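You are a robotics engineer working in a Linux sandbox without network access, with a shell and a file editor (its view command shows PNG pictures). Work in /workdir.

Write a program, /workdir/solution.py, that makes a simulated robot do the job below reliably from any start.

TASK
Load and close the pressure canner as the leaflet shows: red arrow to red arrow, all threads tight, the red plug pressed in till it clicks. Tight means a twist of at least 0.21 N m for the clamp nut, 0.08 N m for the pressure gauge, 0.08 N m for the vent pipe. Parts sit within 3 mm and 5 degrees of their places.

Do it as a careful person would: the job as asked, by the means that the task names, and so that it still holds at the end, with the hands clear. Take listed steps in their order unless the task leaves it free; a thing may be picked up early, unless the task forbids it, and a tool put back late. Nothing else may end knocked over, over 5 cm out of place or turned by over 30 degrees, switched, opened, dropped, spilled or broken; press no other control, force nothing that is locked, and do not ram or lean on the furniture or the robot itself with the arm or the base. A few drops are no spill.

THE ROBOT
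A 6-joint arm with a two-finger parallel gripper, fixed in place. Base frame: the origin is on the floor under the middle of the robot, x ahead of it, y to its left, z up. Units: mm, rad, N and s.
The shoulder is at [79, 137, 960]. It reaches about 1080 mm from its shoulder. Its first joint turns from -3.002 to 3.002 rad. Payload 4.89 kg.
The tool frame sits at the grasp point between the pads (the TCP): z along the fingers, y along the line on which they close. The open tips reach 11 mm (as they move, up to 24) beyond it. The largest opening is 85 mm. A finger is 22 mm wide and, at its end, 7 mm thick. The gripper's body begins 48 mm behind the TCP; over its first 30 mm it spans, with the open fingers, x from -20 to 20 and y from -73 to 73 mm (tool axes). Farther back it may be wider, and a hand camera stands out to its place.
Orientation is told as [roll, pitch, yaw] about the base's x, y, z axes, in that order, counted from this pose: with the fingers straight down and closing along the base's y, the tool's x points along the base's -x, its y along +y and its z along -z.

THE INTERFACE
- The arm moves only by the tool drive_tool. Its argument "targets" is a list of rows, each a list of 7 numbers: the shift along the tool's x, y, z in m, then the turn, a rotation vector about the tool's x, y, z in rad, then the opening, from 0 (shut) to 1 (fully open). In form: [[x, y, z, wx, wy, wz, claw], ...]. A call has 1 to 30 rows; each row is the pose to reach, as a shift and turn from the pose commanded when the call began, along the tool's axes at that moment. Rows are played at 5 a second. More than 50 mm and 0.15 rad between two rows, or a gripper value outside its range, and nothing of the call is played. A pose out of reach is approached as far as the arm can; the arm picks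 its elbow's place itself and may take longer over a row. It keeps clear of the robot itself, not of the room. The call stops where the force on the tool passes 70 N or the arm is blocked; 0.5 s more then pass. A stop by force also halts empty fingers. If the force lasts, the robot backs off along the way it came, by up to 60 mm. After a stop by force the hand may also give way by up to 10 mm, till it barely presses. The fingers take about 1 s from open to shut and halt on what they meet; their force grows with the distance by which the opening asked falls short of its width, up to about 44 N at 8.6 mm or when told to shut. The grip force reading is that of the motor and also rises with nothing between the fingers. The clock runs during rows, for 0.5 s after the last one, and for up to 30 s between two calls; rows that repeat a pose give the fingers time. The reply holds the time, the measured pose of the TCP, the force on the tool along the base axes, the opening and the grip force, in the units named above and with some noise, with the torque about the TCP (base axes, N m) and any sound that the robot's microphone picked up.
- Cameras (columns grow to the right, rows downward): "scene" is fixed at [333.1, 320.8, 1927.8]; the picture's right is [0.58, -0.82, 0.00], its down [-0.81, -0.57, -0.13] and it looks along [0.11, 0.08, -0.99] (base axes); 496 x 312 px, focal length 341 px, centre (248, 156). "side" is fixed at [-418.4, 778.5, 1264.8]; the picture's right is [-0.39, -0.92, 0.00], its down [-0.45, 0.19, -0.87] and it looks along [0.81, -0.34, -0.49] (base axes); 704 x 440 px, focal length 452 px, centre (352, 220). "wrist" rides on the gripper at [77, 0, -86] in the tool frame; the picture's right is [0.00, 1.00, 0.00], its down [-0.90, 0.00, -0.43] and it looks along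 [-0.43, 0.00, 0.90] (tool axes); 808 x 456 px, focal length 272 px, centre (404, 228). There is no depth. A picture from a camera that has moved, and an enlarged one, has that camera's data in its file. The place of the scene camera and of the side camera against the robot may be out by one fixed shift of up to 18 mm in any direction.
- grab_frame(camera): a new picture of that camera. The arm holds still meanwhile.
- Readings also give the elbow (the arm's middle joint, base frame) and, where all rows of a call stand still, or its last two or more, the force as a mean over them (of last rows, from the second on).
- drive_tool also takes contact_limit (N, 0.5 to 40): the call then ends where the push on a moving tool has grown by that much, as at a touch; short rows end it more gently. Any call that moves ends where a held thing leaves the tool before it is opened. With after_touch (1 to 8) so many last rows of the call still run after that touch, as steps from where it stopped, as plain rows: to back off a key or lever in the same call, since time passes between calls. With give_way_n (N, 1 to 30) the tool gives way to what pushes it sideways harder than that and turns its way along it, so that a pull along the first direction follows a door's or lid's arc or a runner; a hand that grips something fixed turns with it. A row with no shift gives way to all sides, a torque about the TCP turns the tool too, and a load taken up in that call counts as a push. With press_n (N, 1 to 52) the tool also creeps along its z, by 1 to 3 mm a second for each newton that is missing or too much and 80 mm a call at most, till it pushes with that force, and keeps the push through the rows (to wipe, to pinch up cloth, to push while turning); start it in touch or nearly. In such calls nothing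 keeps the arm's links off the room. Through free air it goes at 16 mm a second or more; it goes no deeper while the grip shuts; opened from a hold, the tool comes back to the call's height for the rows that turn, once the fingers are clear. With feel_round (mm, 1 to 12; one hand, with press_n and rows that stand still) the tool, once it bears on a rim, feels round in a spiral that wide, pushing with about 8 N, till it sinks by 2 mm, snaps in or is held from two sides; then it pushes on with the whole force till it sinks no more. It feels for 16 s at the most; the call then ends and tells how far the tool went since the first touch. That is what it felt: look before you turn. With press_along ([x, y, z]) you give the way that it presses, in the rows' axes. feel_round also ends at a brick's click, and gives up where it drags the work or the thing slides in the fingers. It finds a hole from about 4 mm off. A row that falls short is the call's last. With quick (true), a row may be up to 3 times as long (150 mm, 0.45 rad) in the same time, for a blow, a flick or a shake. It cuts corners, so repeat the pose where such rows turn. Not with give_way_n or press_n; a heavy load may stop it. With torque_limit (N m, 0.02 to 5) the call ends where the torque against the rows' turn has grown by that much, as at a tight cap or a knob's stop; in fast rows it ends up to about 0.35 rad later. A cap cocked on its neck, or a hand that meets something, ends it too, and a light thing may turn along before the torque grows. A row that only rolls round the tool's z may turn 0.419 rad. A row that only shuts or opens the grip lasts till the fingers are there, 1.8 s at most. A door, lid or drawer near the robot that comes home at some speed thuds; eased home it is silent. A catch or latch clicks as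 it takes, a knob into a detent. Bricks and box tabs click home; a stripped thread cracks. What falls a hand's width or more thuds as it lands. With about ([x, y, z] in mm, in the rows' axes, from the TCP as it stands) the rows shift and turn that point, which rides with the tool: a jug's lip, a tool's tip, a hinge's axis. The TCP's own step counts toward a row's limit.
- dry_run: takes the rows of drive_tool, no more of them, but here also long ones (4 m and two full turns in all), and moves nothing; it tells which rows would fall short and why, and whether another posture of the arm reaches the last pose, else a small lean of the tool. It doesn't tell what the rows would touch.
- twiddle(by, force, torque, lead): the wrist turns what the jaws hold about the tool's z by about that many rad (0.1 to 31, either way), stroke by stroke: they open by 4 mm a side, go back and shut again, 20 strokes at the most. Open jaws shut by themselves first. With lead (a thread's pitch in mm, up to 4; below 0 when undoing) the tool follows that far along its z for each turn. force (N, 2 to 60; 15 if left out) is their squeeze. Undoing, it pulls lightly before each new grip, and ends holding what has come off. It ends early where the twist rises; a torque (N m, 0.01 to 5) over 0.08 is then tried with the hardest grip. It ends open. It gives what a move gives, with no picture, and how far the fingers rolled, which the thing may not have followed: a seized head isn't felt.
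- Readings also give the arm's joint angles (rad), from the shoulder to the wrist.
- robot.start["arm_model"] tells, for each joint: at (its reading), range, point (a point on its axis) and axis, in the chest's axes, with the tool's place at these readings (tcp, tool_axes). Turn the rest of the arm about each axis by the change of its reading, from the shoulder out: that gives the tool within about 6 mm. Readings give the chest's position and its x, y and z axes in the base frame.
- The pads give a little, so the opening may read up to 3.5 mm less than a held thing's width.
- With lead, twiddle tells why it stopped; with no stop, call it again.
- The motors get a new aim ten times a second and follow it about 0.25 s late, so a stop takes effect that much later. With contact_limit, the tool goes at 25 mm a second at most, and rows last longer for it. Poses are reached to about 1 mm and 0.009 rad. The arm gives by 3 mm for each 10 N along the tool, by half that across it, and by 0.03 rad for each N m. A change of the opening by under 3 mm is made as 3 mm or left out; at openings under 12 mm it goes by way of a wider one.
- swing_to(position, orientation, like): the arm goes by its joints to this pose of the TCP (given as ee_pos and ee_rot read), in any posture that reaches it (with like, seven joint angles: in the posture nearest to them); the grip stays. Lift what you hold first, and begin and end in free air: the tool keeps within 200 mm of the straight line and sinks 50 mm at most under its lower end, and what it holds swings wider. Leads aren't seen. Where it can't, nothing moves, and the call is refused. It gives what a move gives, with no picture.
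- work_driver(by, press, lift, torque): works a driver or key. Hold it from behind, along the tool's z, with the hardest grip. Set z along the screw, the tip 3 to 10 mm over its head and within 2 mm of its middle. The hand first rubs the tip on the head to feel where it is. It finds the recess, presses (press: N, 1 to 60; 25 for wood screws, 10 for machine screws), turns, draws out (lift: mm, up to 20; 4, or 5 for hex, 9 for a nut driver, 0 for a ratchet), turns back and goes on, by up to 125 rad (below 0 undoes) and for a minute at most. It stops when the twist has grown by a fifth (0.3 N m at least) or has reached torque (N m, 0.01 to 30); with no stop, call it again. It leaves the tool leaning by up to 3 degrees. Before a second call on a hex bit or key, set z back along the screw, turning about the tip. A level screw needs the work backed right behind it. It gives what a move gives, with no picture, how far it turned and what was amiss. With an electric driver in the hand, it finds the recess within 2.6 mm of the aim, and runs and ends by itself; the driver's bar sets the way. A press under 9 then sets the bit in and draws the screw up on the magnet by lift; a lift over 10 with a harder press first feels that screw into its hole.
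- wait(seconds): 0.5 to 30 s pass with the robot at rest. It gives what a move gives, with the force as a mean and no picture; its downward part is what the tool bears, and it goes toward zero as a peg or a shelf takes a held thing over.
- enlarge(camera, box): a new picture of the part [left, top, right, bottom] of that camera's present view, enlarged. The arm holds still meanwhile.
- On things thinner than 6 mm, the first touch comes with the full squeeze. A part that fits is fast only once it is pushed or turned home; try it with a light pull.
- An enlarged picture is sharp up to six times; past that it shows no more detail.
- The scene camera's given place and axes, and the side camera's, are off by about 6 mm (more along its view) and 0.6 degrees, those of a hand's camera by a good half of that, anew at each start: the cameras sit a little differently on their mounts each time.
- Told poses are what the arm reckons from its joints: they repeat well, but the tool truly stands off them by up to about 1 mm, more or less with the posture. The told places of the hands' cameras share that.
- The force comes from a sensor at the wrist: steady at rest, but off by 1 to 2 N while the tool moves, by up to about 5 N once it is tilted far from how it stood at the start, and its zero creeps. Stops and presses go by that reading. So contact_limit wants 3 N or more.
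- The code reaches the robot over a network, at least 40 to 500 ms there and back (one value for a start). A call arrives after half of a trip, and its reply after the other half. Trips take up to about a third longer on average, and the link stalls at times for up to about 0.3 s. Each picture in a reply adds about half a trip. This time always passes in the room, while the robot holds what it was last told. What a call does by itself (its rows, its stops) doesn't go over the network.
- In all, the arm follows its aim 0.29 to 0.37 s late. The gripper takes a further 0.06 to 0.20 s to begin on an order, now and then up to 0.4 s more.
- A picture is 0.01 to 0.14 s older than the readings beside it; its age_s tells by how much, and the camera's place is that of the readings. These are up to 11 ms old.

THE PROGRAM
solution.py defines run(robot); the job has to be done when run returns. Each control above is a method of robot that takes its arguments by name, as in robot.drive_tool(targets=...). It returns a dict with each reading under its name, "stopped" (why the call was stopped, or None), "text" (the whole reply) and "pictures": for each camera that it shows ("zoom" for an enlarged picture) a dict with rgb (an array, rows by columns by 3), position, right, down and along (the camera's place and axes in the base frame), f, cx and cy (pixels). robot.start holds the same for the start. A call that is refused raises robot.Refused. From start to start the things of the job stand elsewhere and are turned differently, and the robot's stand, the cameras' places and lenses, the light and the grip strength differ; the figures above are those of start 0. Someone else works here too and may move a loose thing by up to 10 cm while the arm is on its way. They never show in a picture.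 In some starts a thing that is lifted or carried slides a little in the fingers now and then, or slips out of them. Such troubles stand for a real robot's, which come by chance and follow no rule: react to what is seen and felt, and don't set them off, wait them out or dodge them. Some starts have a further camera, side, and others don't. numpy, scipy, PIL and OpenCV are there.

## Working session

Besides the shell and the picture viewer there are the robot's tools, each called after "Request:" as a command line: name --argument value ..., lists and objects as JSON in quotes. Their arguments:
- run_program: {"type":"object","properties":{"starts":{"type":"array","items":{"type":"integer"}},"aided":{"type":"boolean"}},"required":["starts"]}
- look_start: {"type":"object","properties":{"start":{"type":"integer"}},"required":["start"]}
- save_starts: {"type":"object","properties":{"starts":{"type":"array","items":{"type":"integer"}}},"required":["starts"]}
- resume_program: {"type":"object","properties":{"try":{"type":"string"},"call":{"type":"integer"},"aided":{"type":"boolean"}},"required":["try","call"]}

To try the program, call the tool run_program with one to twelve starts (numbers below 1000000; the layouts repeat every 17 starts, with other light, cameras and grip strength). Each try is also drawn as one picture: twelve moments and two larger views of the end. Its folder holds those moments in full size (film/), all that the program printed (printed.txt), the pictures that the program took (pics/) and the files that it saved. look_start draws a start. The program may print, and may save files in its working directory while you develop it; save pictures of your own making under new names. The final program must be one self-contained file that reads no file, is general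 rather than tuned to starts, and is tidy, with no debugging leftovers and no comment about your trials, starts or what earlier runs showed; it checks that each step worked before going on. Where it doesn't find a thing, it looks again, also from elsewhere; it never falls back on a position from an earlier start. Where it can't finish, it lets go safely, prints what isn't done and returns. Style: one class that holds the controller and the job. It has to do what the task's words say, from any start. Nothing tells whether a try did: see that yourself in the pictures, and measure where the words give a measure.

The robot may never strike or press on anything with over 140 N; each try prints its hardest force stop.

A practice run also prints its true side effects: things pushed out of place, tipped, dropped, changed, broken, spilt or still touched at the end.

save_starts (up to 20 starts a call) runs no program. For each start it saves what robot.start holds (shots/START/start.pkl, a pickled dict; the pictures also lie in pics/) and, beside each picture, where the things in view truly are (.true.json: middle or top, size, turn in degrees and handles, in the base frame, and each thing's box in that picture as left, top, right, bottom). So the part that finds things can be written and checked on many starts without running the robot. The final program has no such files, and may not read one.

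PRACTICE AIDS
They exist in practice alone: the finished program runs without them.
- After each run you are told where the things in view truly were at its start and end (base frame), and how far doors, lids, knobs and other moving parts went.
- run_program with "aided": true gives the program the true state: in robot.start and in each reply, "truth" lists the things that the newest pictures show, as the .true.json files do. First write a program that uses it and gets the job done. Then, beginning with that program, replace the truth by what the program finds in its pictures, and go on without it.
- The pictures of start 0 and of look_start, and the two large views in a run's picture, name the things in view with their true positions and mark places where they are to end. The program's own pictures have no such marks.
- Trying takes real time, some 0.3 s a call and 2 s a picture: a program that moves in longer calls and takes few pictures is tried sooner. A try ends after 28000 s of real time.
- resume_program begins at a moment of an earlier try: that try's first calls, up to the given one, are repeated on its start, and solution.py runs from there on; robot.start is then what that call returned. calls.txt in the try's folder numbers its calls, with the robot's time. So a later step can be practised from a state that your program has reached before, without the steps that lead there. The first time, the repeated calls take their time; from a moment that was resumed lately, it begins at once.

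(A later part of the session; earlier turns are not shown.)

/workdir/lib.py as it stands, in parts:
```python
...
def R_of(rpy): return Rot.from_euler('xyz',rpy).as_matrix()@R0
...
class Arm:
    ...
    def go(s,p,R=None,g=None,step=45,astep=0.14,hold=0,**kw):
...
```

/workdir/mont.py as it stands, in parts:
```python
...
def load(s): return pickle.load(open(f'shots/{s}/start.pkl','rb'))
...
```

Request:
run_program --starts '[0]' --aided true

```text
start 0: the program ran to its end; ended at 5 s after 8 calls; force stops 0; side effects: none; picture: runs/002_start0/film.png
truly, at the start (base frame, mm): canner pot middle [514.0, 494.0, 800.0], turned -44.0 degrees; jar rack middle [725.0, 346.0, 779.0], turned -51.0 degrees; small relish jar middle [464.0, 281.0, 770.0], turned -38.0 degrees; small relish jar middle [606.0, 156.0, 770.0], turned 6.0 degrees; small relish jar middle [668.0, 89.0, 770.0], turned -95.0 degrees; small relish jar middle [796.0, 49.0, 770.0], turned -3.0 degrees; canner lid middle [291.0, 680.0, 761.0], turned -49.0 degrees; regulator weight middle [574.0, 697.0, 748.0], turned -154.0 degrees; clamp nut middle [48.0, 745.0, 743.0], turned 107.0 degrees; clamp nut middle [223.0, 535.0, 743.0], turned 115.0 degrees; clamp nut middle [286.0, 451.0, 743.0], turned -170.0 degrees; clamp nut middle [420.0, 366.0, 743.0], turned 88.0 degrees; pressure gauge middle [926.0, 250.0, 756.0], turned 148.0 degrees; vent pipe middle [732.0, 152.0, 745.0], turned -130.0 degrees; safety plug middle [638.0, 246.0, 746.0], turned 5.0 degrees
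truly, at the end (base frame, mm): canner pot middle [514.0, 494.0, 800.0], turned -44.0 degrees; jar rack middle [725.0, 346.0, 779.0], turned -51.0 degrees; small relish jar middle [464.0, 281.0, 770.0], turned -38.0 degrees; small relish jar middle [606.0, 156.0, 770.0], turned 6.0 degrees; small relish jar middle [668.0, 89.0, 770.0], turned -95.0 degrees; small relish jar middle [796.0, 49.0, 770.0], turned -3.0 degrees; canner lid middle [291.0, 680.0, 761.0], turned -49.0 degrees; regulator weight middle [574.0, 697.0, 748.0], turned -154.0 degrees; clamp nut middle [48.0, 745.0, 743.0], turned 107.0 degrees; clamp nut middle [223.0, 535.0, 743.0], turned 115.0 degrees; clamp nut middle [286.0, 451.0, 743.0], turned -170.0 degrees; clamp nut middle [420.0, 366.0, 743.0], turned 88.0 degrees; pressure gauge middle [926.0, 250.0, 756.0], turned 148.0 degrees; vent pipe middle [732.0, 152.0, 745.0], turned -130.0 degrees; safety plug middle [638.0, 246.0, 746.0], turned 5.0 degrees; leaflet middle [804.0, 699.0, 868.0], turned -49.0 degrees
2.67 times; it has an f, cx and cy of its own
{'zoom': {'position': array([-418.4,  778.5, 1264.8]), 'right': array([-0.3883, -0.9215,  0.    ]), 'down': array([-0.447 ,  0.1883, -0.8745]), 'along': array([ 0.8059, -0.3395, -0.4851]), 'f': 1205.4, 'cx': 770.7, 'cy': 413.3, 'age_s': 0.028, 'rgb': (440, 704, 3)}}
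{'zoom': {'position': array([ 333.1,  320.8, 1927.8]), 'right': array([ 0.5793, -0.8151,  0.    ]), 'down': array([-0.808 , -0.5742, -0.1317]), 'along': array([ 0.1074,  0.0763, -0.9913]), 'f': 1127.5, 'cx': 291.0, 'cy': 515.8, 'age_s': 0.03, 'rgb': (312, 496, 3)}}
time: 3.4
ee_pos: [599.4, 600.1, 1131.0]
ee_rot: [-0.004, -0.002, 0.783]
ft_force: [0.3, 0.5, 0.0]
moment: [-0.04, 0.06, -0.02]
width: 85.2
gripper_force: 0.1
joint angles: [0.672, 0.897, 0.0, 0.286, 1.185, 1.573, -0.112]
elbow: [315.9, 212.2, 1225.0]
joints allow a turn about the tool's z of: [3.142, -2.793]
chest position: [0.1, 0.2, 960.1]
chest axes: [[1.0, 0.0002, 0.0], [-0.0002, 1.0, 0.0], [0.0, 0.0, 1.0]]
dict_keys(['stopped', 'text', 'time', 'ee_pos', 'ee_rot', 'ft_force', 'moment', 'width', 'gripper_force', 'joint angles', 'elbow', "joints allow a turn about the tool's z of", 'chest position', 'chest axes', 'truth', 'pictures']) dict_keys([])
time: 4.9
ee_pos: [679.8, 679.3, 1080.3]
ee_rot: [-0.003, -0.297, 0.786]
ft_force: [0.6, 0.0, -0.4]
moment: [0.0, 0.06, 0.02]
width: 85.2
gripper_force: 0.0
joint angles: [0.677, 1.031, 0.0, 0.269, 1.595, 1.543, -0.103]
elbow: [340.0, 234.1, 1177.9]
joints allow a turn about the tool's z of: [3.142, -2.967]
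chest position: [0.1, 0.1, 960.1]
chest axes: [[1.0, 0.0, 0.0], [0.0, 1.0, 0.0], [0.0, 0.0, 1.0]]
taken
{'zoom': {'position': array([ 609.3,  609.9, 1139.3]), 'right': array([-0.7058,  0.7084, -0.0028]), 'down': array([0.5197, 0.5204, 0.6776]), 'along': array([ 0.4815,  0.4768, -0.7355]), 'f': 538.4, 'cx': 404.0, 'cy': 4.5, 'age_s': 0.04, 'rgb': (456, 808, 3)}}
```

```bash
cd /workdir; ls -R runs | head -60; cat runs/002_start0/calls.txt; python3 - <<'E'
import cv2,glob,numpy as np
fs=sorted(glob.glob('runs/002_start0/pics/*.png')); print(fs)
ims=[cv2.imread(f)[::-1,::-1] for f in fs[-4:]]
cv2.imwrite('v/a.png',np.vstack([np.hstack(ims[:2]),np.hstack(ims[2:])]))
E
```

```text
runs:
002_start0

runs/002_start0:
calls.txt
film
film.png
pics
printed.txt
solution.py

runs/002_start0/film:
00_0s.png
01_0s.png
02_0s.png
03_5s.png
04_5s.png
05_5s.png
06_5s.png
07_5s.png
08_5s.png
09_5s.png
10_5s.png
11_5s.png

runs/002_start0/pics:
000_scene.json
000_scene.png
000_side.json
000_side.png
000_wrist.json
000_wrist.png
001_zoom.json
001_zoom.png
002_zoom.json
002_zoom.png
005_wrist.json
005_wrist.png
006_zoom.json
006_zoom.png
008_zoom.json
008_zoom.png
009_zoom.json
009_zoom.png
1 0.1 s enlarge
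2 0.2 s enlarge
3 3.4 s drive_tool
4 4.9 s drive_tool
5 5.0 s grab_frame
6 5.1 s enlarge
7 5.2 s enlarge
8 5.4 s enlarge
['runs/002_start0/pics/000_scene.png', 'runs/002_start0/pics/000_side.png', 'runs/002_start0/pics/000_wrist.png', 'runs/002_start0/pics/001_zoom.png', 'runs/002_start0/pics/002_zoom.png', 'runs/002_start0/pics/005_wrist.png', 'runs/002_start0/pics/006_zoom.png', 'runs/002_start0/pics/008_zoom.png', 'runs/002_start0/pics/009_zoom.png']
```

View /workdir/v/a.png

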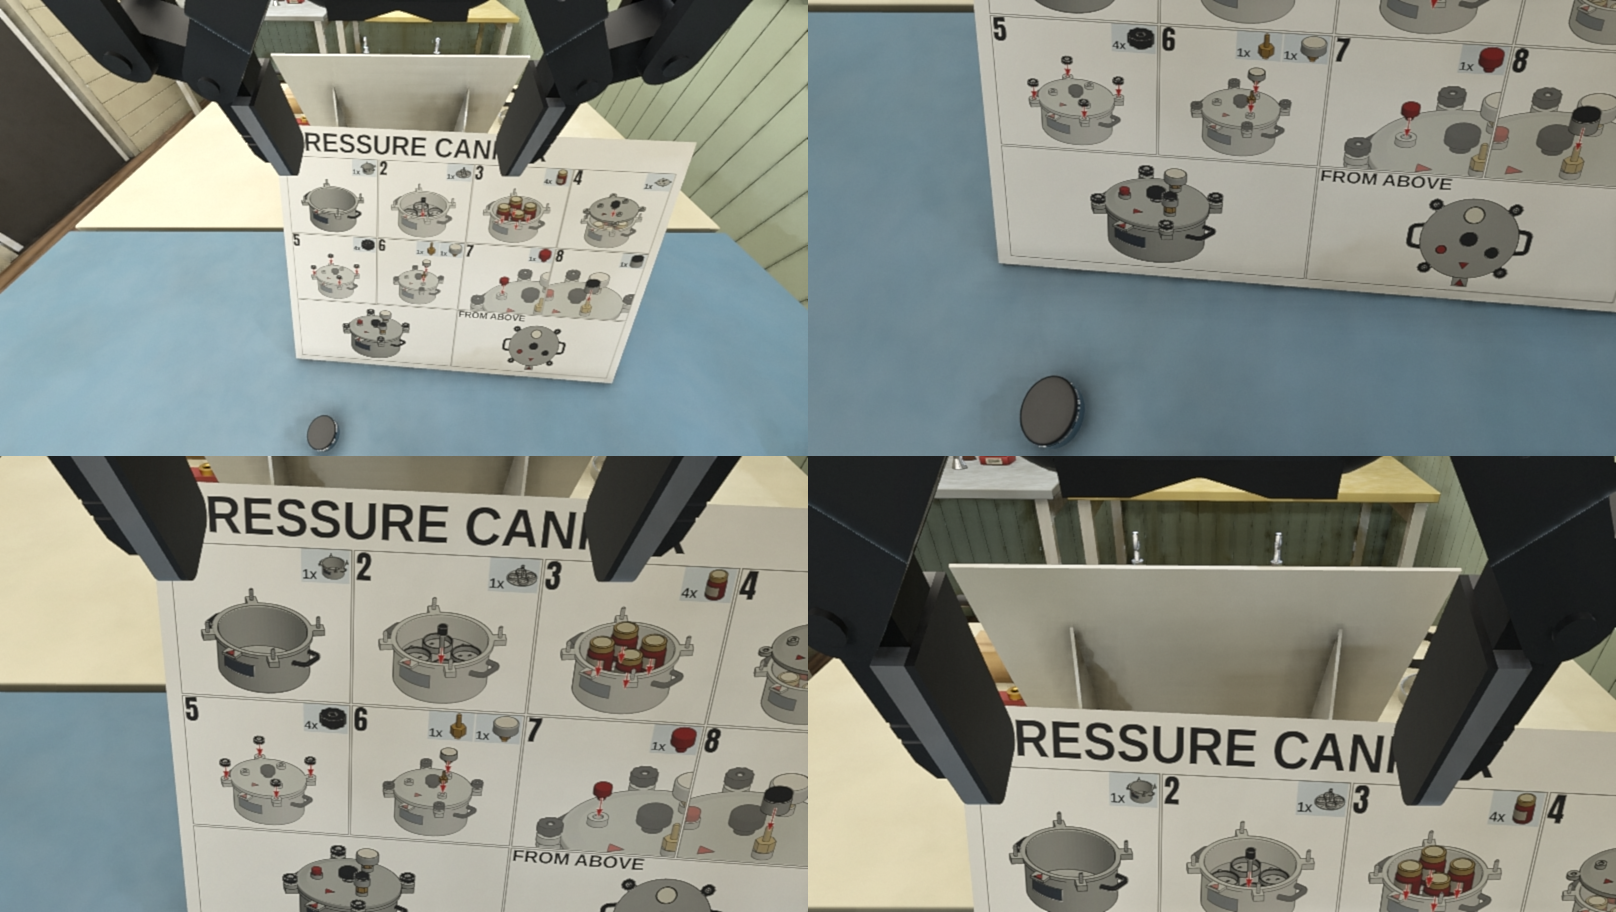

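```bash
cd /workdir; cat >> lib.py <<'E'
def project(c,P):
    d=np.asarray(P,float)-c['position']; z=d@c['along']
    return np.stack([c['cx']+c['f']*(d@c['right'])/z, c['cy']+c['f']*(d@c['down'])/z],-1)
def zoom_at(robot,P,half,name=None,cam=None):
    cam=cam or robot.grab_frame(camera='wrist')['pictures']['wrist']
    u,v=project(cam,P); z=(np.asarray(P,float)-cam['position'])@cam['along']
    h=max(38,half*cam['f']/z); w=h*808/456
    u=np.clip(u,w,808-w); v=np.clip(v,h,456-h)
    r=robot.enlarge(camera='wrist',box=[int(u-w),int(v-h),int(u+w),int(v+h)])
    p=r['pictures']['zoom']
    if name: cv2.imwrite(name+'.png',p['rgb'][::-1,::-1,::-1]); pickle.dump(p,open(name+'.pkl','wb'))
    return p
E
cat lib.py > solution.py; cat >> solution.py <<'E'
CAM=np.array([77,0,-86.]); AL=np.array([-0.4314,0,0.9022])
def view(a,P,dist,yaw,pitch):
    R=R_of([0,pitch,yaw]); p=np.array(P,float)-R@AL*dist-R@CAM
    a.go([p[0],p[1],max(p[2],a.p[2])],R); a.go(p,R,hold=1)
def run(robot):
    a=Arm(robot)
    r=a.go([600,600,1130],R_of([0,0,np.pi/4]))
    r=a.go([680,680,1080],R_of([0,-0.3,np.pi/4]))
    k=0
    for b in ([170,200,320,300],[250,200,400,300],[330,200,480,300],[170,130,350,230],[330,130,510,230],[200,70,350,160]):
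        r=robot.enlarge(camera='wrist',box=b); cv2.imwrite(f'L{k}.png',r['pictures']['zoom']['rgb'][::-1,::-1,::-1]); k+=1
    a.go([600,600,1100],R_of([0,0,np.pi/4]))
    for n,P,h,d,yaw in (('pot',[514,494,850],150,300,np.pi/4),('lid',[291,680,761],130,260,np.pi/4),('nut',[223,535,743],25,180,np.pi/4),('jar',[464,281,770],50,260,np.pi/4),('rack',[725,346,760],110,250,0.3),
       ('plug',[638,246,746],20,220,0.3),('pipe',[732,152,745],30,220,0.3),('gauge',[926,250,756],35,220,0.3),('holder',[830,230,745],110,240,0.3),('weight',[574,697,748],25,300,np.pi/4)):
        a.go([a.p[0],a.p[1],1020])
        view(a,P,d,yaw,0)
        zoom_at(robot,P,h,n+'0')
        a.go([a.p[0],a.p[1],1020])
        view(a,P,d+40,yaw,-0.6)
        zoom_at(robot,P,h,n+'1')
E
```

```text
(no output)
```

Request:
run_program --starts '[0]' --aided true

```text
start 0: the program ran to its end; ended at 115 s after 109 calls; force stops 0; side effects: none; picture: runs/003_start0/film.png
truly, at the start (base frame, mm): canner pot middle [514.0, 494.0, 800.0], turned -44.0 degrees; jar rack middle [725.0, 346.0, 779.0], turned -51.0 degrees; small relish jar middle [464.0, 281.0, 770.0], turned -38.0 degrees; small relish jar middle [606.0, 156.0, 770.0], turned 6.0 degrees; small relish jar middle [668.0, 89.0, 770.0], turned -95.0 degrees; small relish jar middle [796.0, 49.0, 770.0], turned -3.0 degrees; canner lid middle [291.0, 680.0, 761.0], turned -49.0 degrees; regulator weight middle [574.0, 697.0, 748.0], turned -154.0 degrees; clamp nut middle [48.0, 745.0, 743.0], turned 107.0 degrees; clamp nut middle [223.0, 535.0, 743.0], turned 115.0 degrees; clamp nut middle [286.0, 451.0, 743.0], turned -170.0 degrees; clamp nut middle [420.0, 366.0, 743.0], turned 88.0 degrees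; pressure gauge middle [926.0, 250.0, 756.0], turned 148.0 degrees; vent pipe middle [732.0, 152.0, 745.0], turned -130.0 degrees; safety plug middle [638.0, 246.0, 746.0], turned 5.0 degrees
truly, at the end (base frame, mm): canner pot middle [514.0, 494.0, 800.0], turned -44.0 degrees; jar rack middle [725.0, 346.0, 779.0], turned -51.0 degrees; small relish jar middle [464.0, 281.0, 770.0], turned -38.0 degrees; small relish jar middle [606.0, 156.0, 770.0], turned 6.0 degrees; small relish jar middle [668.0, 89.0, 770.0], turned -95.0 degrees; small relish jar middle [796.0, 49.0, 770.0], turned -3.0 degrees; canner lid middle [291.0, 680.0, 761.0], turned -49.0 degrees; regulator weight middle [574.0, 697.0, 748.0], turned -154.0 degrees; clamp nut middle [48.0, 745.0, 743.0], turned 107.0 degrees; clamp nut middle [223.0, 535.0, 743.0], turned 115.0 degrees; clamp nut middle [286.0, 451.0, 743.0], turned -170.0 degrees; clamp nut middle [420.0, 366.0, 743.0], turned 88.0 degrees; pressure gauge middle [926.0, 250.0, 756.0], turned 148.0 degrees; vent pipe middle [732.0, 152.0, 745.0], turned -130.0 degrees; safety plug middle [638.0, 246.0, 746.0], turned 5.0 degrees; leaflet middle [804.0, 699.0, 868.0], turned -49.0 degrees
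```

```bash
cd /workdir; ls runs/003_start0; cat > m.py <<'E'
import cv2,sys,numpy as np
# usage: m.py out cols scale files...
out,cols,sc=sys.argv[1],int(sys.argv[2]),float(sys.argv[3])
ims=[cv2.imread(f) for f in sys.argv[4:]]
h=max(i.shape[0] for i in ims); w=max(i.shape[1] for i in ims)
o=[]
for i,f in zip(ims,sys.argv[4:]):
    c=np.zeros((h,w,3),np.uint8); c[:i.shape[0],:i.shape[1]]=i
    c=cv2.resize(c,None,fx=sc,fy=sc,interpolation=cv2.INTER_AREA if sc<1 else cv2.INTER_CUBIC)
    cv2.putText(c,f.split('/')[-1][:-4],(3,14),0,0.5,(0,255,255),1); o.append(c)
while len(o)%cols: o.append(o[0]*0)
cv2.imwrite(out,np.vstack([np.hstack(o[k:k+cols]) for k in range(0,len(o),cols)]))
E
d=runs/003_start0; python3 m.py v/a.png 2 1 $d/L?.png;  python3 m.py v/b.png 2 1 $d/{pot,lid,rack}?.png; python3 m.py v/c.png 3 0.75 $d/{nut,jar,plug,pipe,gauge,holder,weight}?.png
```

```text
L0.png
L1.png
L2.png
L3.png
L4.png
L5.png
calls.txt
film
film.png
gauge0.pkl
gauge0.png
gauge1.pkl
gauge1.png
holder0.pkl
holder0.png
holder1.pkl
holder1.png
jar0.pkl
jar0.png
jar1.pkl
jar1.png
lid0.pkl
lid0.png
lid1.pkl
lid1.png
nut0.pkl
nut0.png
nut1.pkl
nut1.png
pics
pipe0.pkl
pipe0.png
pipe1.pkl
pipe1.png
plug0.pkl
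plug0.png
plug1.pkl
plug1.png
pot0.pkl
pot0.png
pot1.pkl
pot1.png
printed.txt
rack0.pkl
rack0.png
rack1.pkl
rack1.png
solution.py
weight0.pkl
weight0.png
weight1.pkl
weight1.png
```

View /workdir/v/a.png

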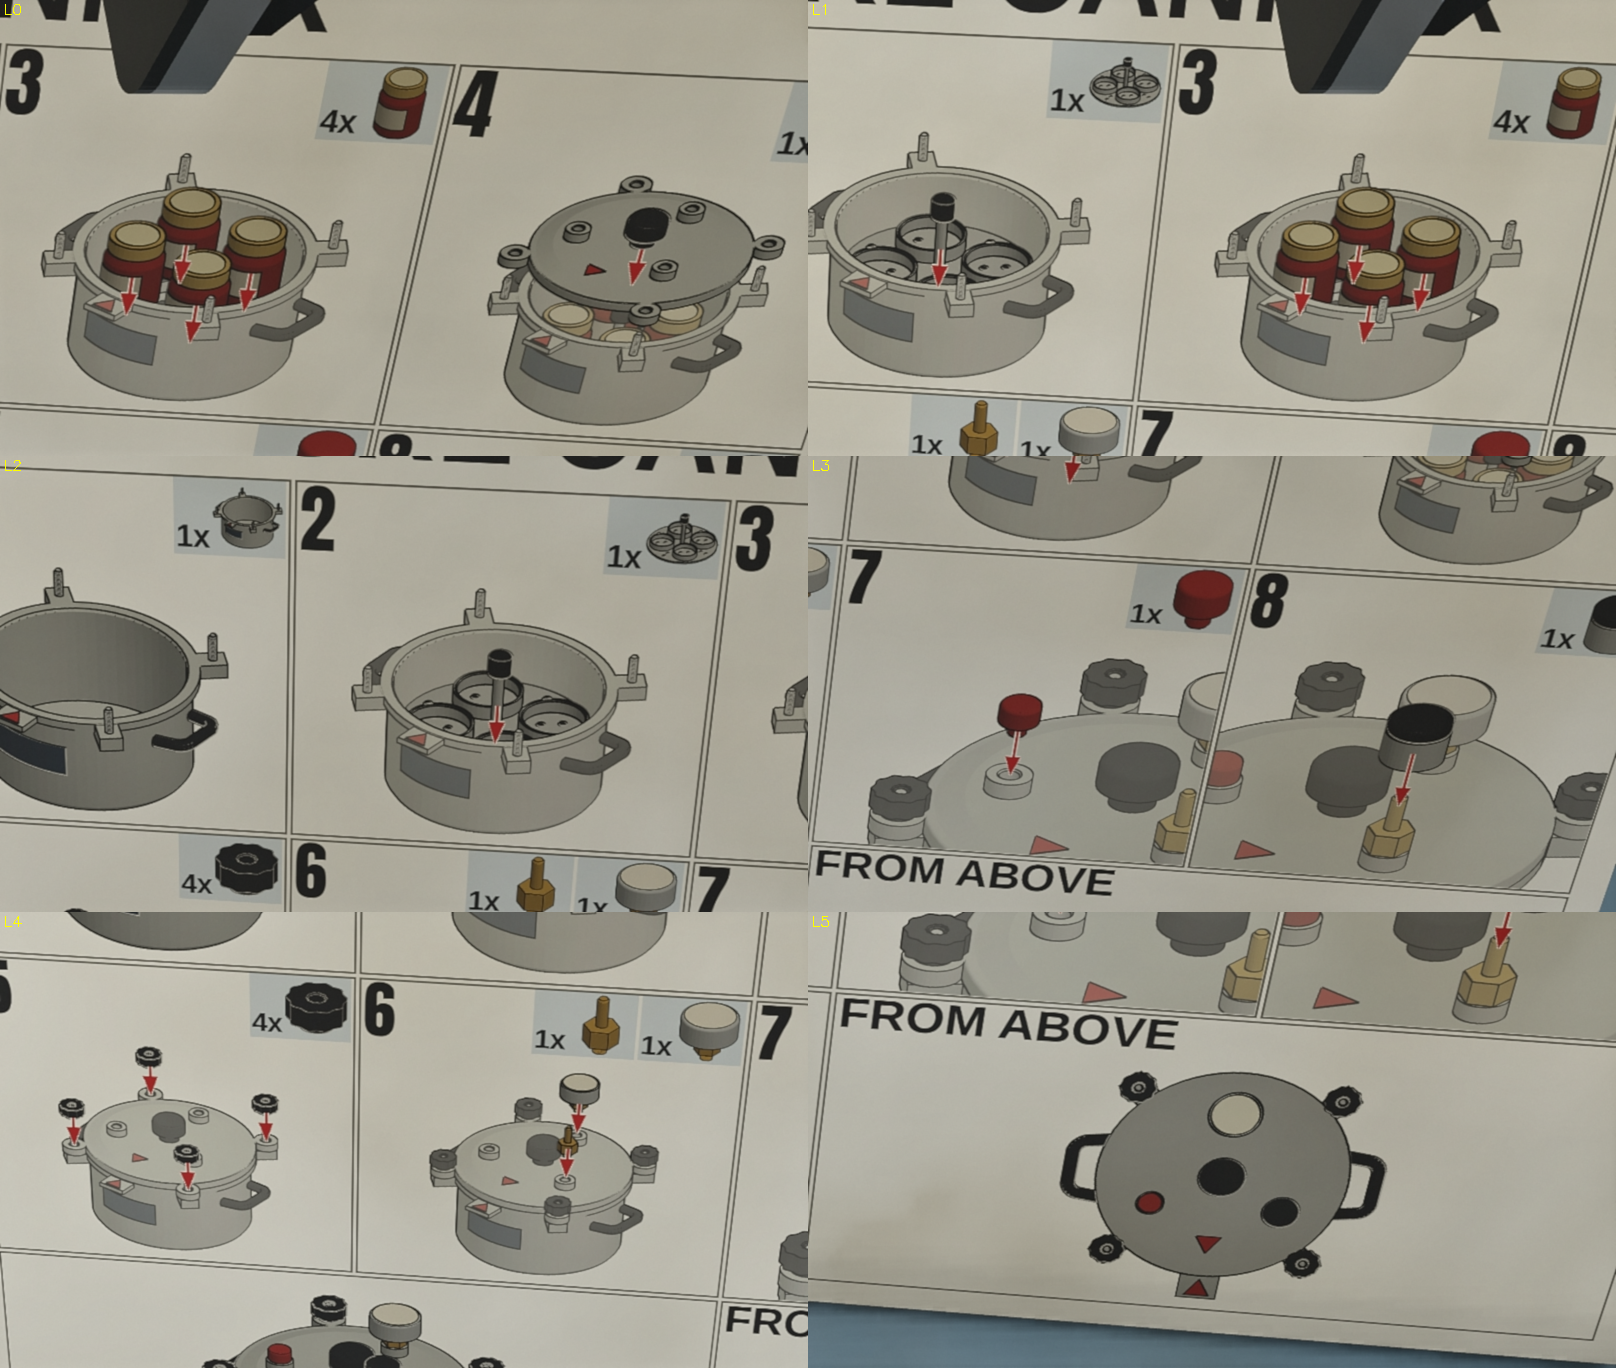

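View /workdir/v/b.png

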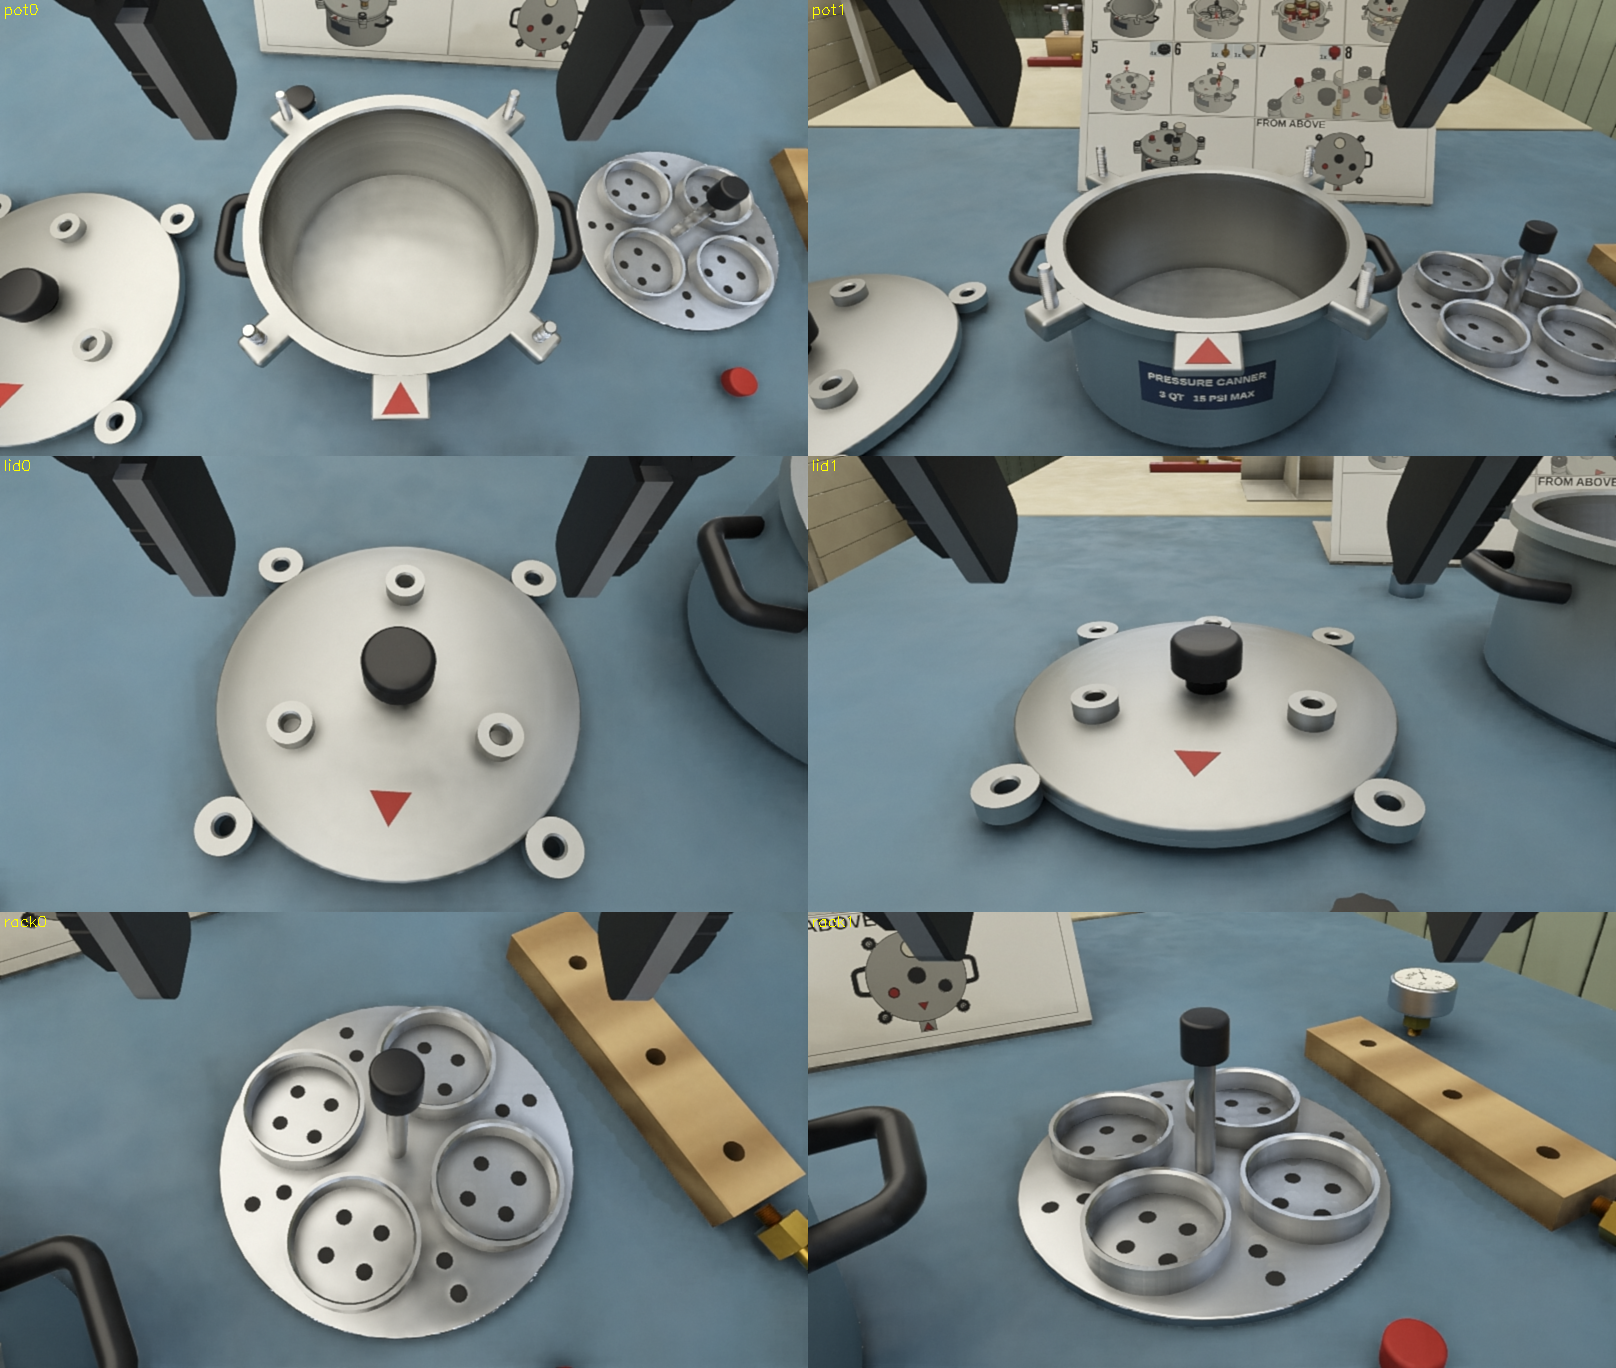

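View /workdir/v/c.png

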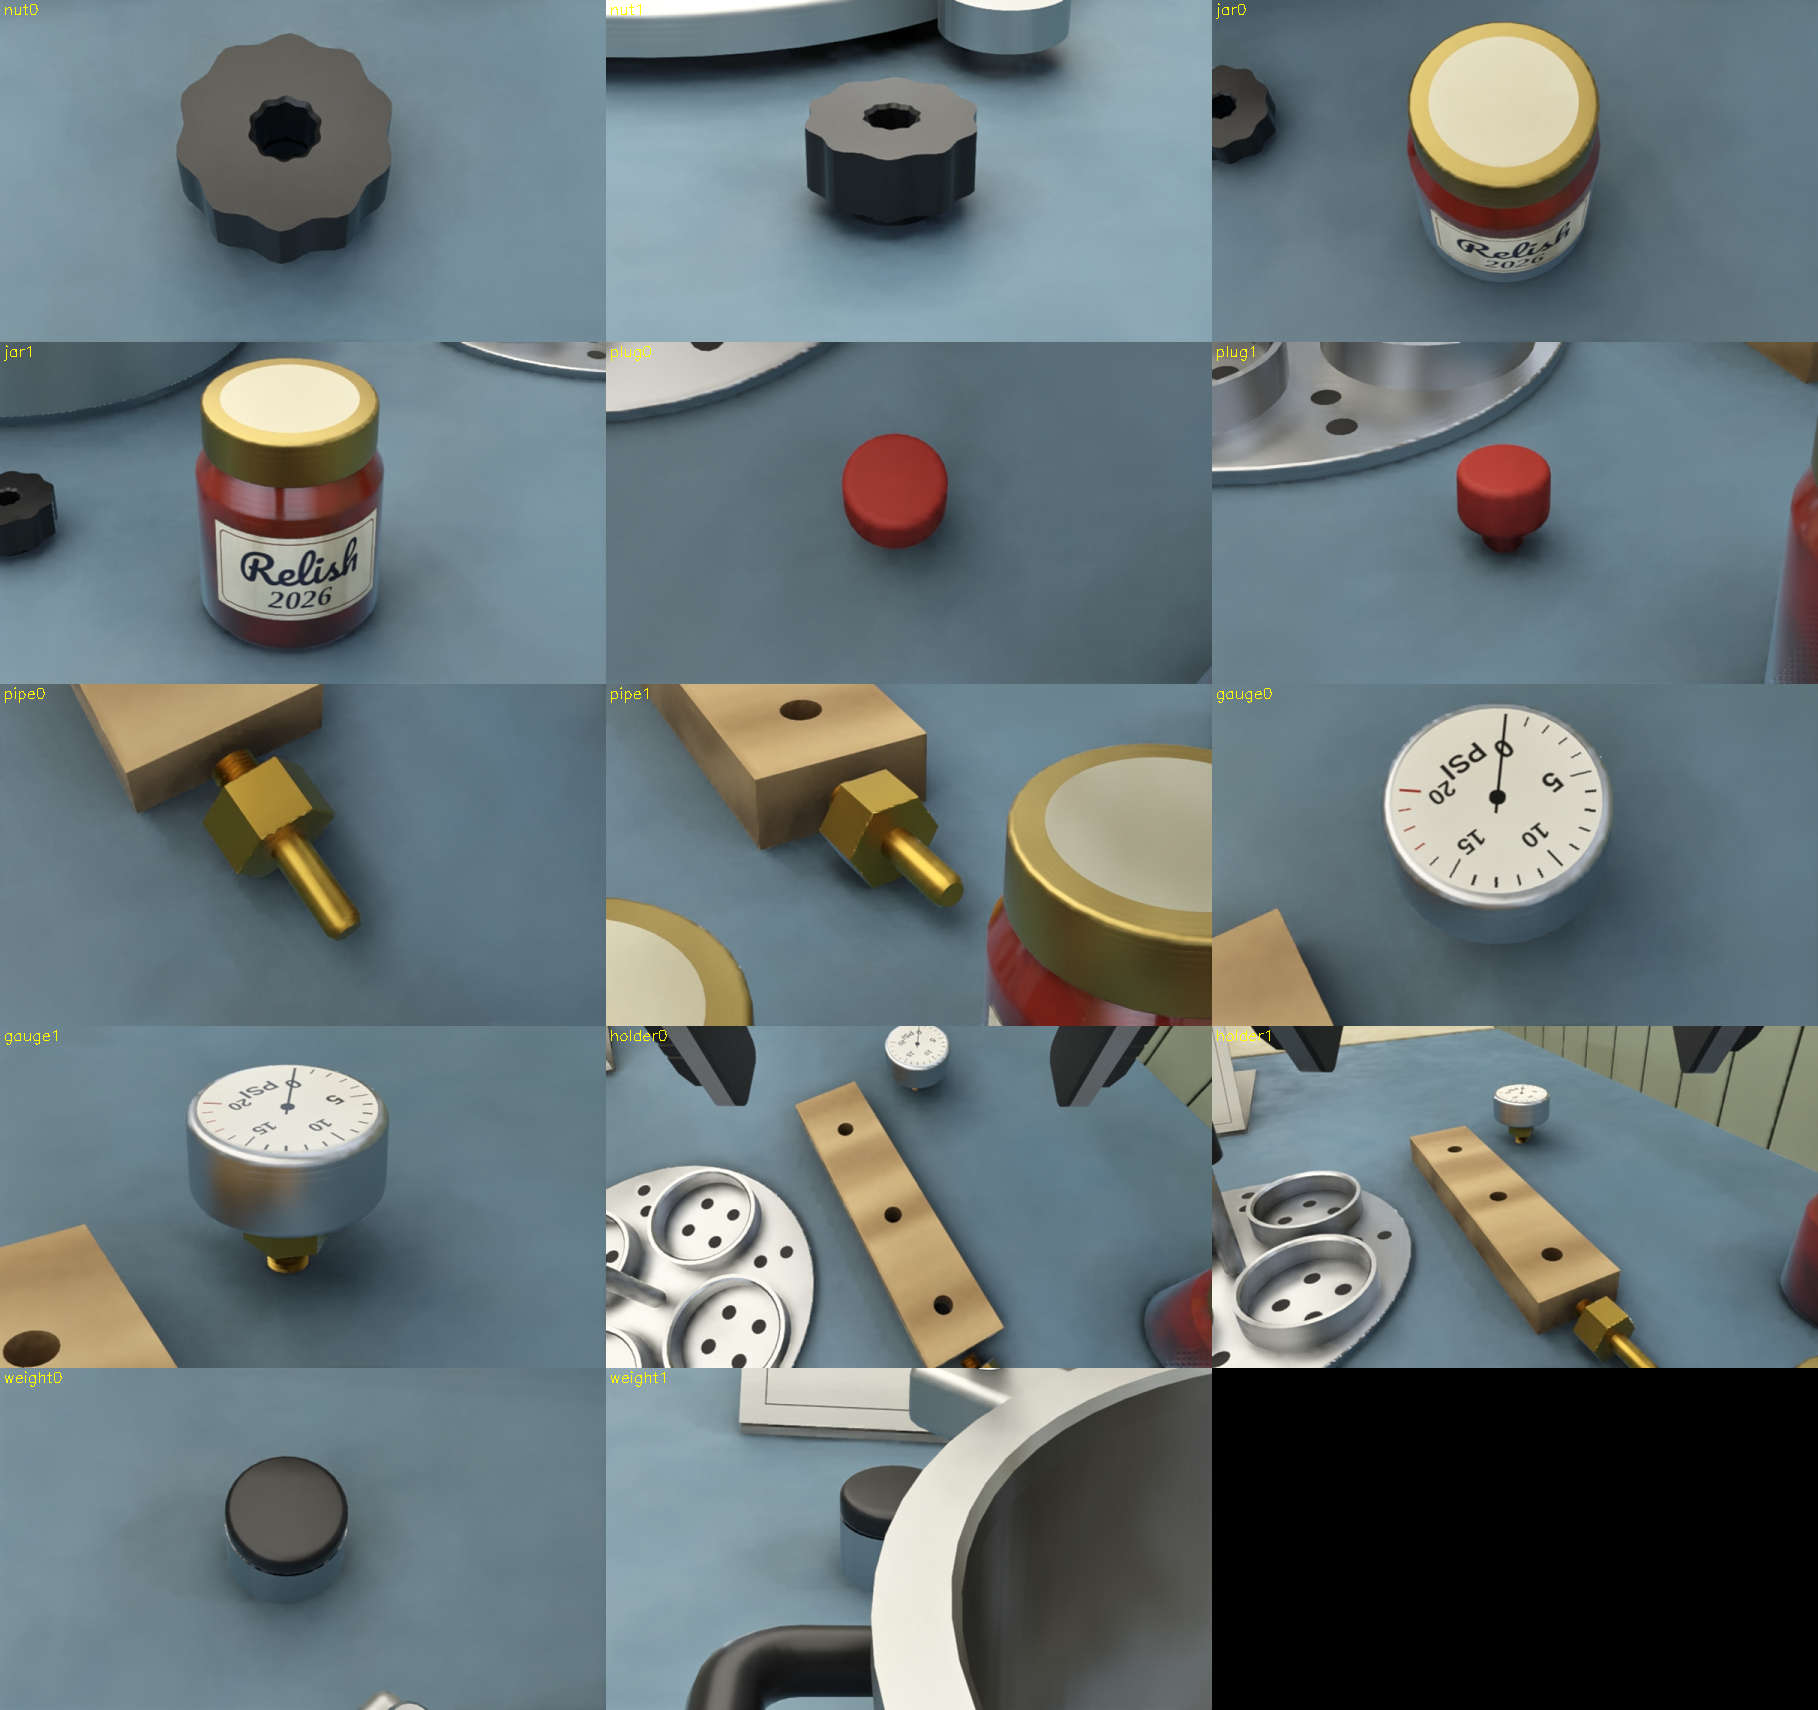

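```bash
cd /workdir; cat > tri.py <<'E'
import pickle,numpy as np
from lib import *
def ray(c,u,v,flip=True):
    h,w=c['rgb'].shape[:2]
    if flip: u,v=w-1-u,h-1-v
    d=c['along']+c['right']*(u+.5-c['cx'])/c['f']+c['down']*(v+.5-c['cy'])/c['f']
    return d/np.linalg.norm(d)
def tri(cs,uvs):
    A=np.zeros((3,3));b=np.zeros(3)
    for c,(u,v) in zip(cs,uvs):
        d=ray(c,u,v);M=np.eye(3)-np.outer(d,d);A+=M;b+=M@c['position']
    return np.linalg.solve(A,b)
def onz(c,u,v,z):
    d=ray(c,u,v);return c['position']+d*(z-c['position'][2])/d[2]
if __name__=='__main__':
    np.set_printoptions(precision=1,suppress=True)
    L=lambda n:pickle.load(open(f'runs/003_start0/{n}.pkl','rb'))
    def loc(P,c,yaw):
        R=Rot.from_euler('z',yaw,degrees=True).as_matrix(); q=R.T@(P-np.array([*c,735])); return q, round(np.hypot(*q[:2]),1)
    cs=[L('pot0'),L('pot1')]
    for n,a,b in (('stud',(248,331),(1044-808,267)),('stud',(551,328),(1367-808,268)),('stud',(280,94),(1101-808,149)),('stud',(514,94),(1308-808,148)),('tri tip',(401,382),(1208-808,338)),('tri l',(381,414),(1184-808,363)),('tri r',(419,414),(1231-808,363)),('rim far out',(400,95),(400,165)),('rim far in',(400,108),(400,173)),('rim near in',(400,356),(400,318)),('floor far',(400,175),(400,268)),('tab',(373,418),(365,371)),('tab',(428,418),(434,371))):
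        print(n,loc(tri(cs,[a,b]),(514,494),-44))
    cs=[L('lid0'),L('lid1')]
    for n,a,b in (('lug',(224,825-456),(1006-808,786-456)),('lug',(554,846-456),(1389-808,803-456)),('lug',(281,565-456),(1098-808,630-456)),('lug',(534,578-456),(1333-808,636-456)),('boss',(289,722-456),(1095-808,696-456)),('boss',(500,734-456),(1312-808,703-456)),('boss',(405,581-456),(1213-808,623-456)),('tip',(388,826-456),(1194-808,776-456)),('tl',(370,790-456),(1174-808,750-456)),('tr',(411,793-456),(1221-808,752-456)),('knob',(398,659-456),(1206-808,638-456))):
        print(n,loc(tri(cs,[a,b]),(291,680),-49))
    cs=[L('rack0'),L('rack1')]
    for n,a,b in (('spot',(344,1217-912),(1147-808,1217-912)),('spot',(381,1233-912),(1187-808,1229-912)),('spot',(326,1255-912),(1125-808,1246-912)),('spot',(444,1260-912),(1258-808,1251-912)),('spot',(458,1293-912),(1275-808,1278-912)),('spot',(252,1204-912),(1050-808,1207-912)),('knob',(396,1072-912),(1205-808,1015-912)),('hole',(655,1056-912),(1452-808,1094-912)),('hole',(734,1151-912),(1548-808,1152-912)),('hole',(577,962-912),(1368-808,1043-912))):
        print(n,loc(tri(cs,[a,b]),(725,346),-51))
E
python3 tri.py; python3 - <<'E'
import cv2
im=cv2.imread('/workdir/runs/003_start0/film.png'); print(im.shape)
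E
```

```text
stud (array([-88.2, -70.5, 131.6]), np.float64(113.0))
stud (array([ 81. , -71.8, 130. ]), np.float64(108.2))
stud (array([-87.7, 102.5, 128.7]), np.float64(134.9))
stud (array([ 80.9,  97.1, 130.9]), np.float64(126.4))
tri tip (array([ -3.4, -96.1, 104.8]), np.float64(96.2))
tri l (array([ -15.1, -113.3,  104.8]), np.float64(114.3))
tri r (array([   7. , -113.7,  104.9]), np.float64(114.0))
rim far out (array([ -0.3, 119.3, 106.9]), np.float64(119.3))
rim far in (array([ -0.5, 108.7, 104.1]), np.float64(108.7))
rim near in (array([ -3.4, -81.3, 105.3]), np.float64(81.4))
floor far (array([ -0.8, 108.3,   6.5]), np.float64(108.3))
tab (array([ -20.1, -115.2,  101.5]), np.float64(116.9))
tab (array([  12.2, -115.8,  101.6]), np.float64(116.4))
lug (array([-87.3, -82.9,  16.6]), np.float64(120.4))
lug (array([ 82.8, -81.5,  15.6]), np.float64(116.2))
lug (array([-88.2,  85.9,  18.3]), np.float64(123.1))
lug (array([81. , 86.5, 18.2]), np.float64(118.5))
boss (array([-58.4, -30.6,  33.7]), np.float64(66.0))
boss (array([ 53.2, -29.6,  33.4]), np.float64(60.8))
boss (array([-3.1, 65. , 35.1]), np.float64(65.1))
tip (array([ -2.3, -78.6,  23.6]), np.float64(78.6))
tl (array([-13.2, -61.5,  24.4]), np.float64(62.9))
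tr (array([  8.5, -61.5,  24.4]), np.float64(62.1))
knob (array([-2.7,  0.1, 54.3]), np.float64(2.7))
spot (array([-39. , -20.4,   5.6]), np.float64(44.0))
spot (array([-25. , -34.5,   5.8]), np.float64(42.6))
spot (array([-53.1, -34.6,   5.9]), np.float64(63.3))
spot (array([ -1.7, -57.6,   5.2]), np.float64(57.6))
spot (array([ -1.8, -73.8,   5.3]), np.float64(73.8))
spot (array([-78.7,   2.5,   5.9]), np.float64(78.8))
knob (array([-2.4,  0.7, 90.4]), np.float64(2.5))
hole (array([141.7,  -4.5,  20.8]), np.float64(141.7))
hole (array([147.9, -64.8,  20.8]), np.float64(161.5))
hole (array([134.3,  65.5,  21.1]), np.float64(149.4))
(1000, 1280, 3)
```

View /workdir/runs/003_start0/film.png

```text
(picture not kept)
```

```bash
cd /workdir; cat > lib2.py <<'E'
import numpy as np, cv2, pickle
from scipy.spatial.transform import Rotation as Rot
np.set_printoptions(precision=2,suppress=True,linewidth=160)
R0=np.diag([-1.,1.,-1.])
def R_of(rpy): return Rot.from_euler('xyz',rpy).as_matrix()@R0
def rpy_of(R): return Rot.from_matrix(R@R0.T).as_euler('xyz')
def Rz(a): return Rot.from_euler('z',a).as_matrix()
def wrap(a,p=2*np.pi): return (a+p/2)%p-p/2
def tip(w): return 11+np.sqrt(57.5**2-(w/2-5.5)**2)-44
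CAM=np.array([77,0,-86.]); AL=np.array([-0.4314,0,0.9022]); T=735.
def project(c,P):
    d=np.asarray(P,float)-c['position']; z=d@c['along']
    return np.stack([c['cx']+c['f']*(d@c['right'])/z, c['cy']+c['f']*(d@c['down'])/z],-1)
class Arm:
    def __init__(s,robot):
        s.r=robot; s.last=robot.start; s.g=1.0; s.truth={}
    @property
    def p(s): return np.array(s.last['ee_pos'],float)
    @property
    def R(s): return R_of(s.last['ee_rot'])
    def log(s,tag):
        l=s.last; extra=[x for x in l['text'].split('\n') if not x.startswith(('time','ee_','ft_force','moment','width','gripper_force','joint','elbow','chest'))]
        print(f"{l['time']:.1f} {tag}: p{l['ee_pos']} r{l['ee_rot']} F{l['ft_force']} M{l['moment']} w{l['width']} gf{l['gripper_force']} q6 {l['joint angles'][6]}",l['stopped'],extra)
    def go(s,p,R=None,g=None,step=45,astep=0.14,hold=0,**kw):
        p=np.array(p,float); R=s.R if R is None else R; g=s.g if g is None else g
        while True:
            d=s.R.T@(p-s.p); w=Rot.from_matrix(s.R.T@R).as_rotvec()
            n=int(max(1,np.ceil(np.linalg.norm(d)/step),np.ceil(np.linalg.norm(w)/astep)))
            m=min(n,30-hold)
            rows=[list(d*k/n/1000)+list(w*k/n)+[g] for k in range(1,m+1)]
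            rows+=[rows[-1]]*hold
            s.last=s.r.drive_tool(targets=rows,**kw); s.g=g
            if s.last['stopped'] or m==n: return s.last
    def fine(s,p,R,tag=''):
        s.go(p,R,hold=1)
        for k in range(3):
            e=np.array(p)-s.p; w=Rot.from_matrix(R@s.R.T).as_rotvec()
            print('   fine',tag,e,w*1000)
            if np.linalg.norm(e)<0.3 and np.linalg.norm(w)<0.003: break
            s.go(p,R,hold=1)
    def grip(s,w):
        s.g=w/85; s.last=s.r.drive_tool(targets=[[0]*6+[s.g]]); s.log('grip')
    def still(s,n=2,**kw):
        s.last=s.r.drive_tool(targets=[[0]*6+[s.g]]*n,**kw)
    def shot(s,name,P=None,half=None):
        if P is None:
            r=s.r.grab_frame(camera='wrist'); p=r['pictures']['wrist']
        else:
            R=s.R; cam=dict(position=s.p+R@CAM,along=R@AL,right=R[:,1],down=R@np.array([-0.9022,0,-0.4314]),f=271.9,cx=404,cy=228)
            u,v=project(cam,P); z=(np.asarray(P,float)-cam['position'])@cam['along']
            h=min(228,max(38,half*cam['f']/z)); w=h*808/456
            u=np.clip(u,w,808-w); v=np.clip(v,h,456-h)
            r=s.r.enlarge(camera='wrist',box=[int(u-w),int(v-h),int(u+w),int(v+h)]); p=r['pictures']['zoom']
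        p=dict(p); p['ee_pos']=s.last['ee_pos']; p['ee_rot']=s.last['ee_rot']; p['width']=s.last['width']; p['truth']=r.get('truth'); p['q']=s.last['joint angles']
        cv2.imwrite(name+'.png',p['rgb'][::-1,::-1,::-1]); pickle.dump(p,open(name+'.pkl','wb'))
        return r
    def things(s,cam='scene'):
        r=s.r.grab_frame(camera=cam); return r['truth']
def show(tr,*names):
    for t in tr:
        if any(n in t['name'] for n in names): print('    T',t['name'],t['centre'],t['yaw'],t['tilt'],t['foot_top_z'])
E
cat lib2.py > solution.py; cat >> solution.py <<'E'
def run(robot):
    a=Arm(robot); tr=robot.start['truth']
    get=lambda n:[t for t in tr if t['name']==n]
    pot=get('canner pot')[0]; py=np.radians(pot['yaw']); pc=np.array([*pot['centre'][:2],T])+Rz(py)@[0,11.9,0]
    H=T+240
    def view(P,dist,yaw,pitch=0):
        R=R_of([0,pitch,yaw]); p=np.array(P,float)-R@AL*dist-R@CAM; a.go(p,R,hold=2)
    a.go([450,350,1080],R_of([0,0,0.7]))
    for k,(yaw,d,pi) in enumerate(((0.8,330,0),(2.3,300,0.2),(0.8,330,-0.4),(-0.7,300,0.2),(-2.2,300,0.3))):
        view(pc+[0,0,105],d,yaw,pi); a.log('cal'); a.shot(f'cal{k}',pc+[0,0,105],135)
    # rack
    rk=get('jar rack')[0]; rc=np.array([*rk['centre'][:2],T]); ry=np.radians(rk['yaw'])
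    a.go([*pc[:2],1050],R_of([0,0,-0.7]))
    R=R_of([0,0,ry+np.pi/2]); a.go(rc+[0,0,240],R,g=55/85); a.shot('rack_a',rc+[0,0,30],110)
    a.fine(rc+[0,0,140],R); a.shot('rack_b'); a.go(rc+[0,0,92],R,contact_limit=6); a.log('down'); a.grip(0); a.shot('rack_c')
    a.go(rc+[0,0,245],R,step=30); a.still(3); a.log('lift'); a.shot('rack_d')
    R=R_of([0,0,py+np.pi/2]); a.fine(pc+[0,0,235],R); a.shot('rack_e')
    a.go(pc+[0,0,90],R,contact_limit=6); a.log('rack down'); a.still(3); a.log('still'); a.grip(50); a.go(pc+[0,0,240],R)
    show(a.shot('rack_f',pc+[0,0,40],110)['truth'],'rack','pot')
    for k,j in enumerate(get('small relish jar')):
        jc=np.array([*j['centre'][:2],T]); R=R_of([0,0,np.pi/4])
        a.go(jc+[0,0,230],R,g=1); a.shot(f'jar{k}_a',jc+[0,0,50],60); a.fine(jc+[0,0,125],R); a.shot(f'jar{k}_b',jc+[0,0,50],60)
        a.go(jc+[0,0,76],R,contact_limit=6); a.log('down'); a.grip(0)
        a.go(jc+[0,0,240],R,step=30); a.still(3); a.log('lift')
        ang=py+np.pi/4+k*np.pi/2; t=pc+52*np.array([np.cos(ang),np.sin(ang),0])
        yaw=0.8+wrap(ang-0.8,np.pi); R=R_of([0,0,yaw])
        a.fine(t+[0,0,220],R); a.shot(f'jar{k}_c',a.p-[0,0,25],50); a.shot(f'jar{k}_d')
        a.go(t+[0,0,78],R,contact_limit=6); a.log('jar down'); a.still(3); a.log('still'); a.grip(60); a.go(t+[0,0,240],R)
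    view(pc+[0,0,80],300,0.8,0.35); show(a.shot('jars_in',pc+[0,0,80],130)['truth'],'jar','pot')
    ld=get('canner lid')[0]; lc=np.array([*ld['centre'][:2],T]); ly=np.radians(ld['yaw'])
    R=R_of([0,0,ly+np.pi/2]); a.go(lc+[0,0,240],R,g=70/85); a.shot('lid_a',lc+[0,0,20],130); a.fine(lc+[0,0,110],R); a.shot('lid_b')
    a.go(lc+[0,0,58],R,contact_limit=6); a.log('down'); a.grip(0); a.go(lc+[0,0,230],R,step=30); a.still(3); a.log('lift'); a.shot('lid_c')
    R=R_of([0,0,py+np.pi/2]); a.fine(pc+[0,0,230],R); a.shot('lid_d'); a.fine(pc+[0,0,195],R); a.shot('lid_e')
    a.go(pc+[0,0,150],R,contact_limit=8); a.log('lid down'); a.still(3); a.log('still'); show(a.shot('lid_f')['truth'],'lid','pot')
E
```

```text
(no output)
```

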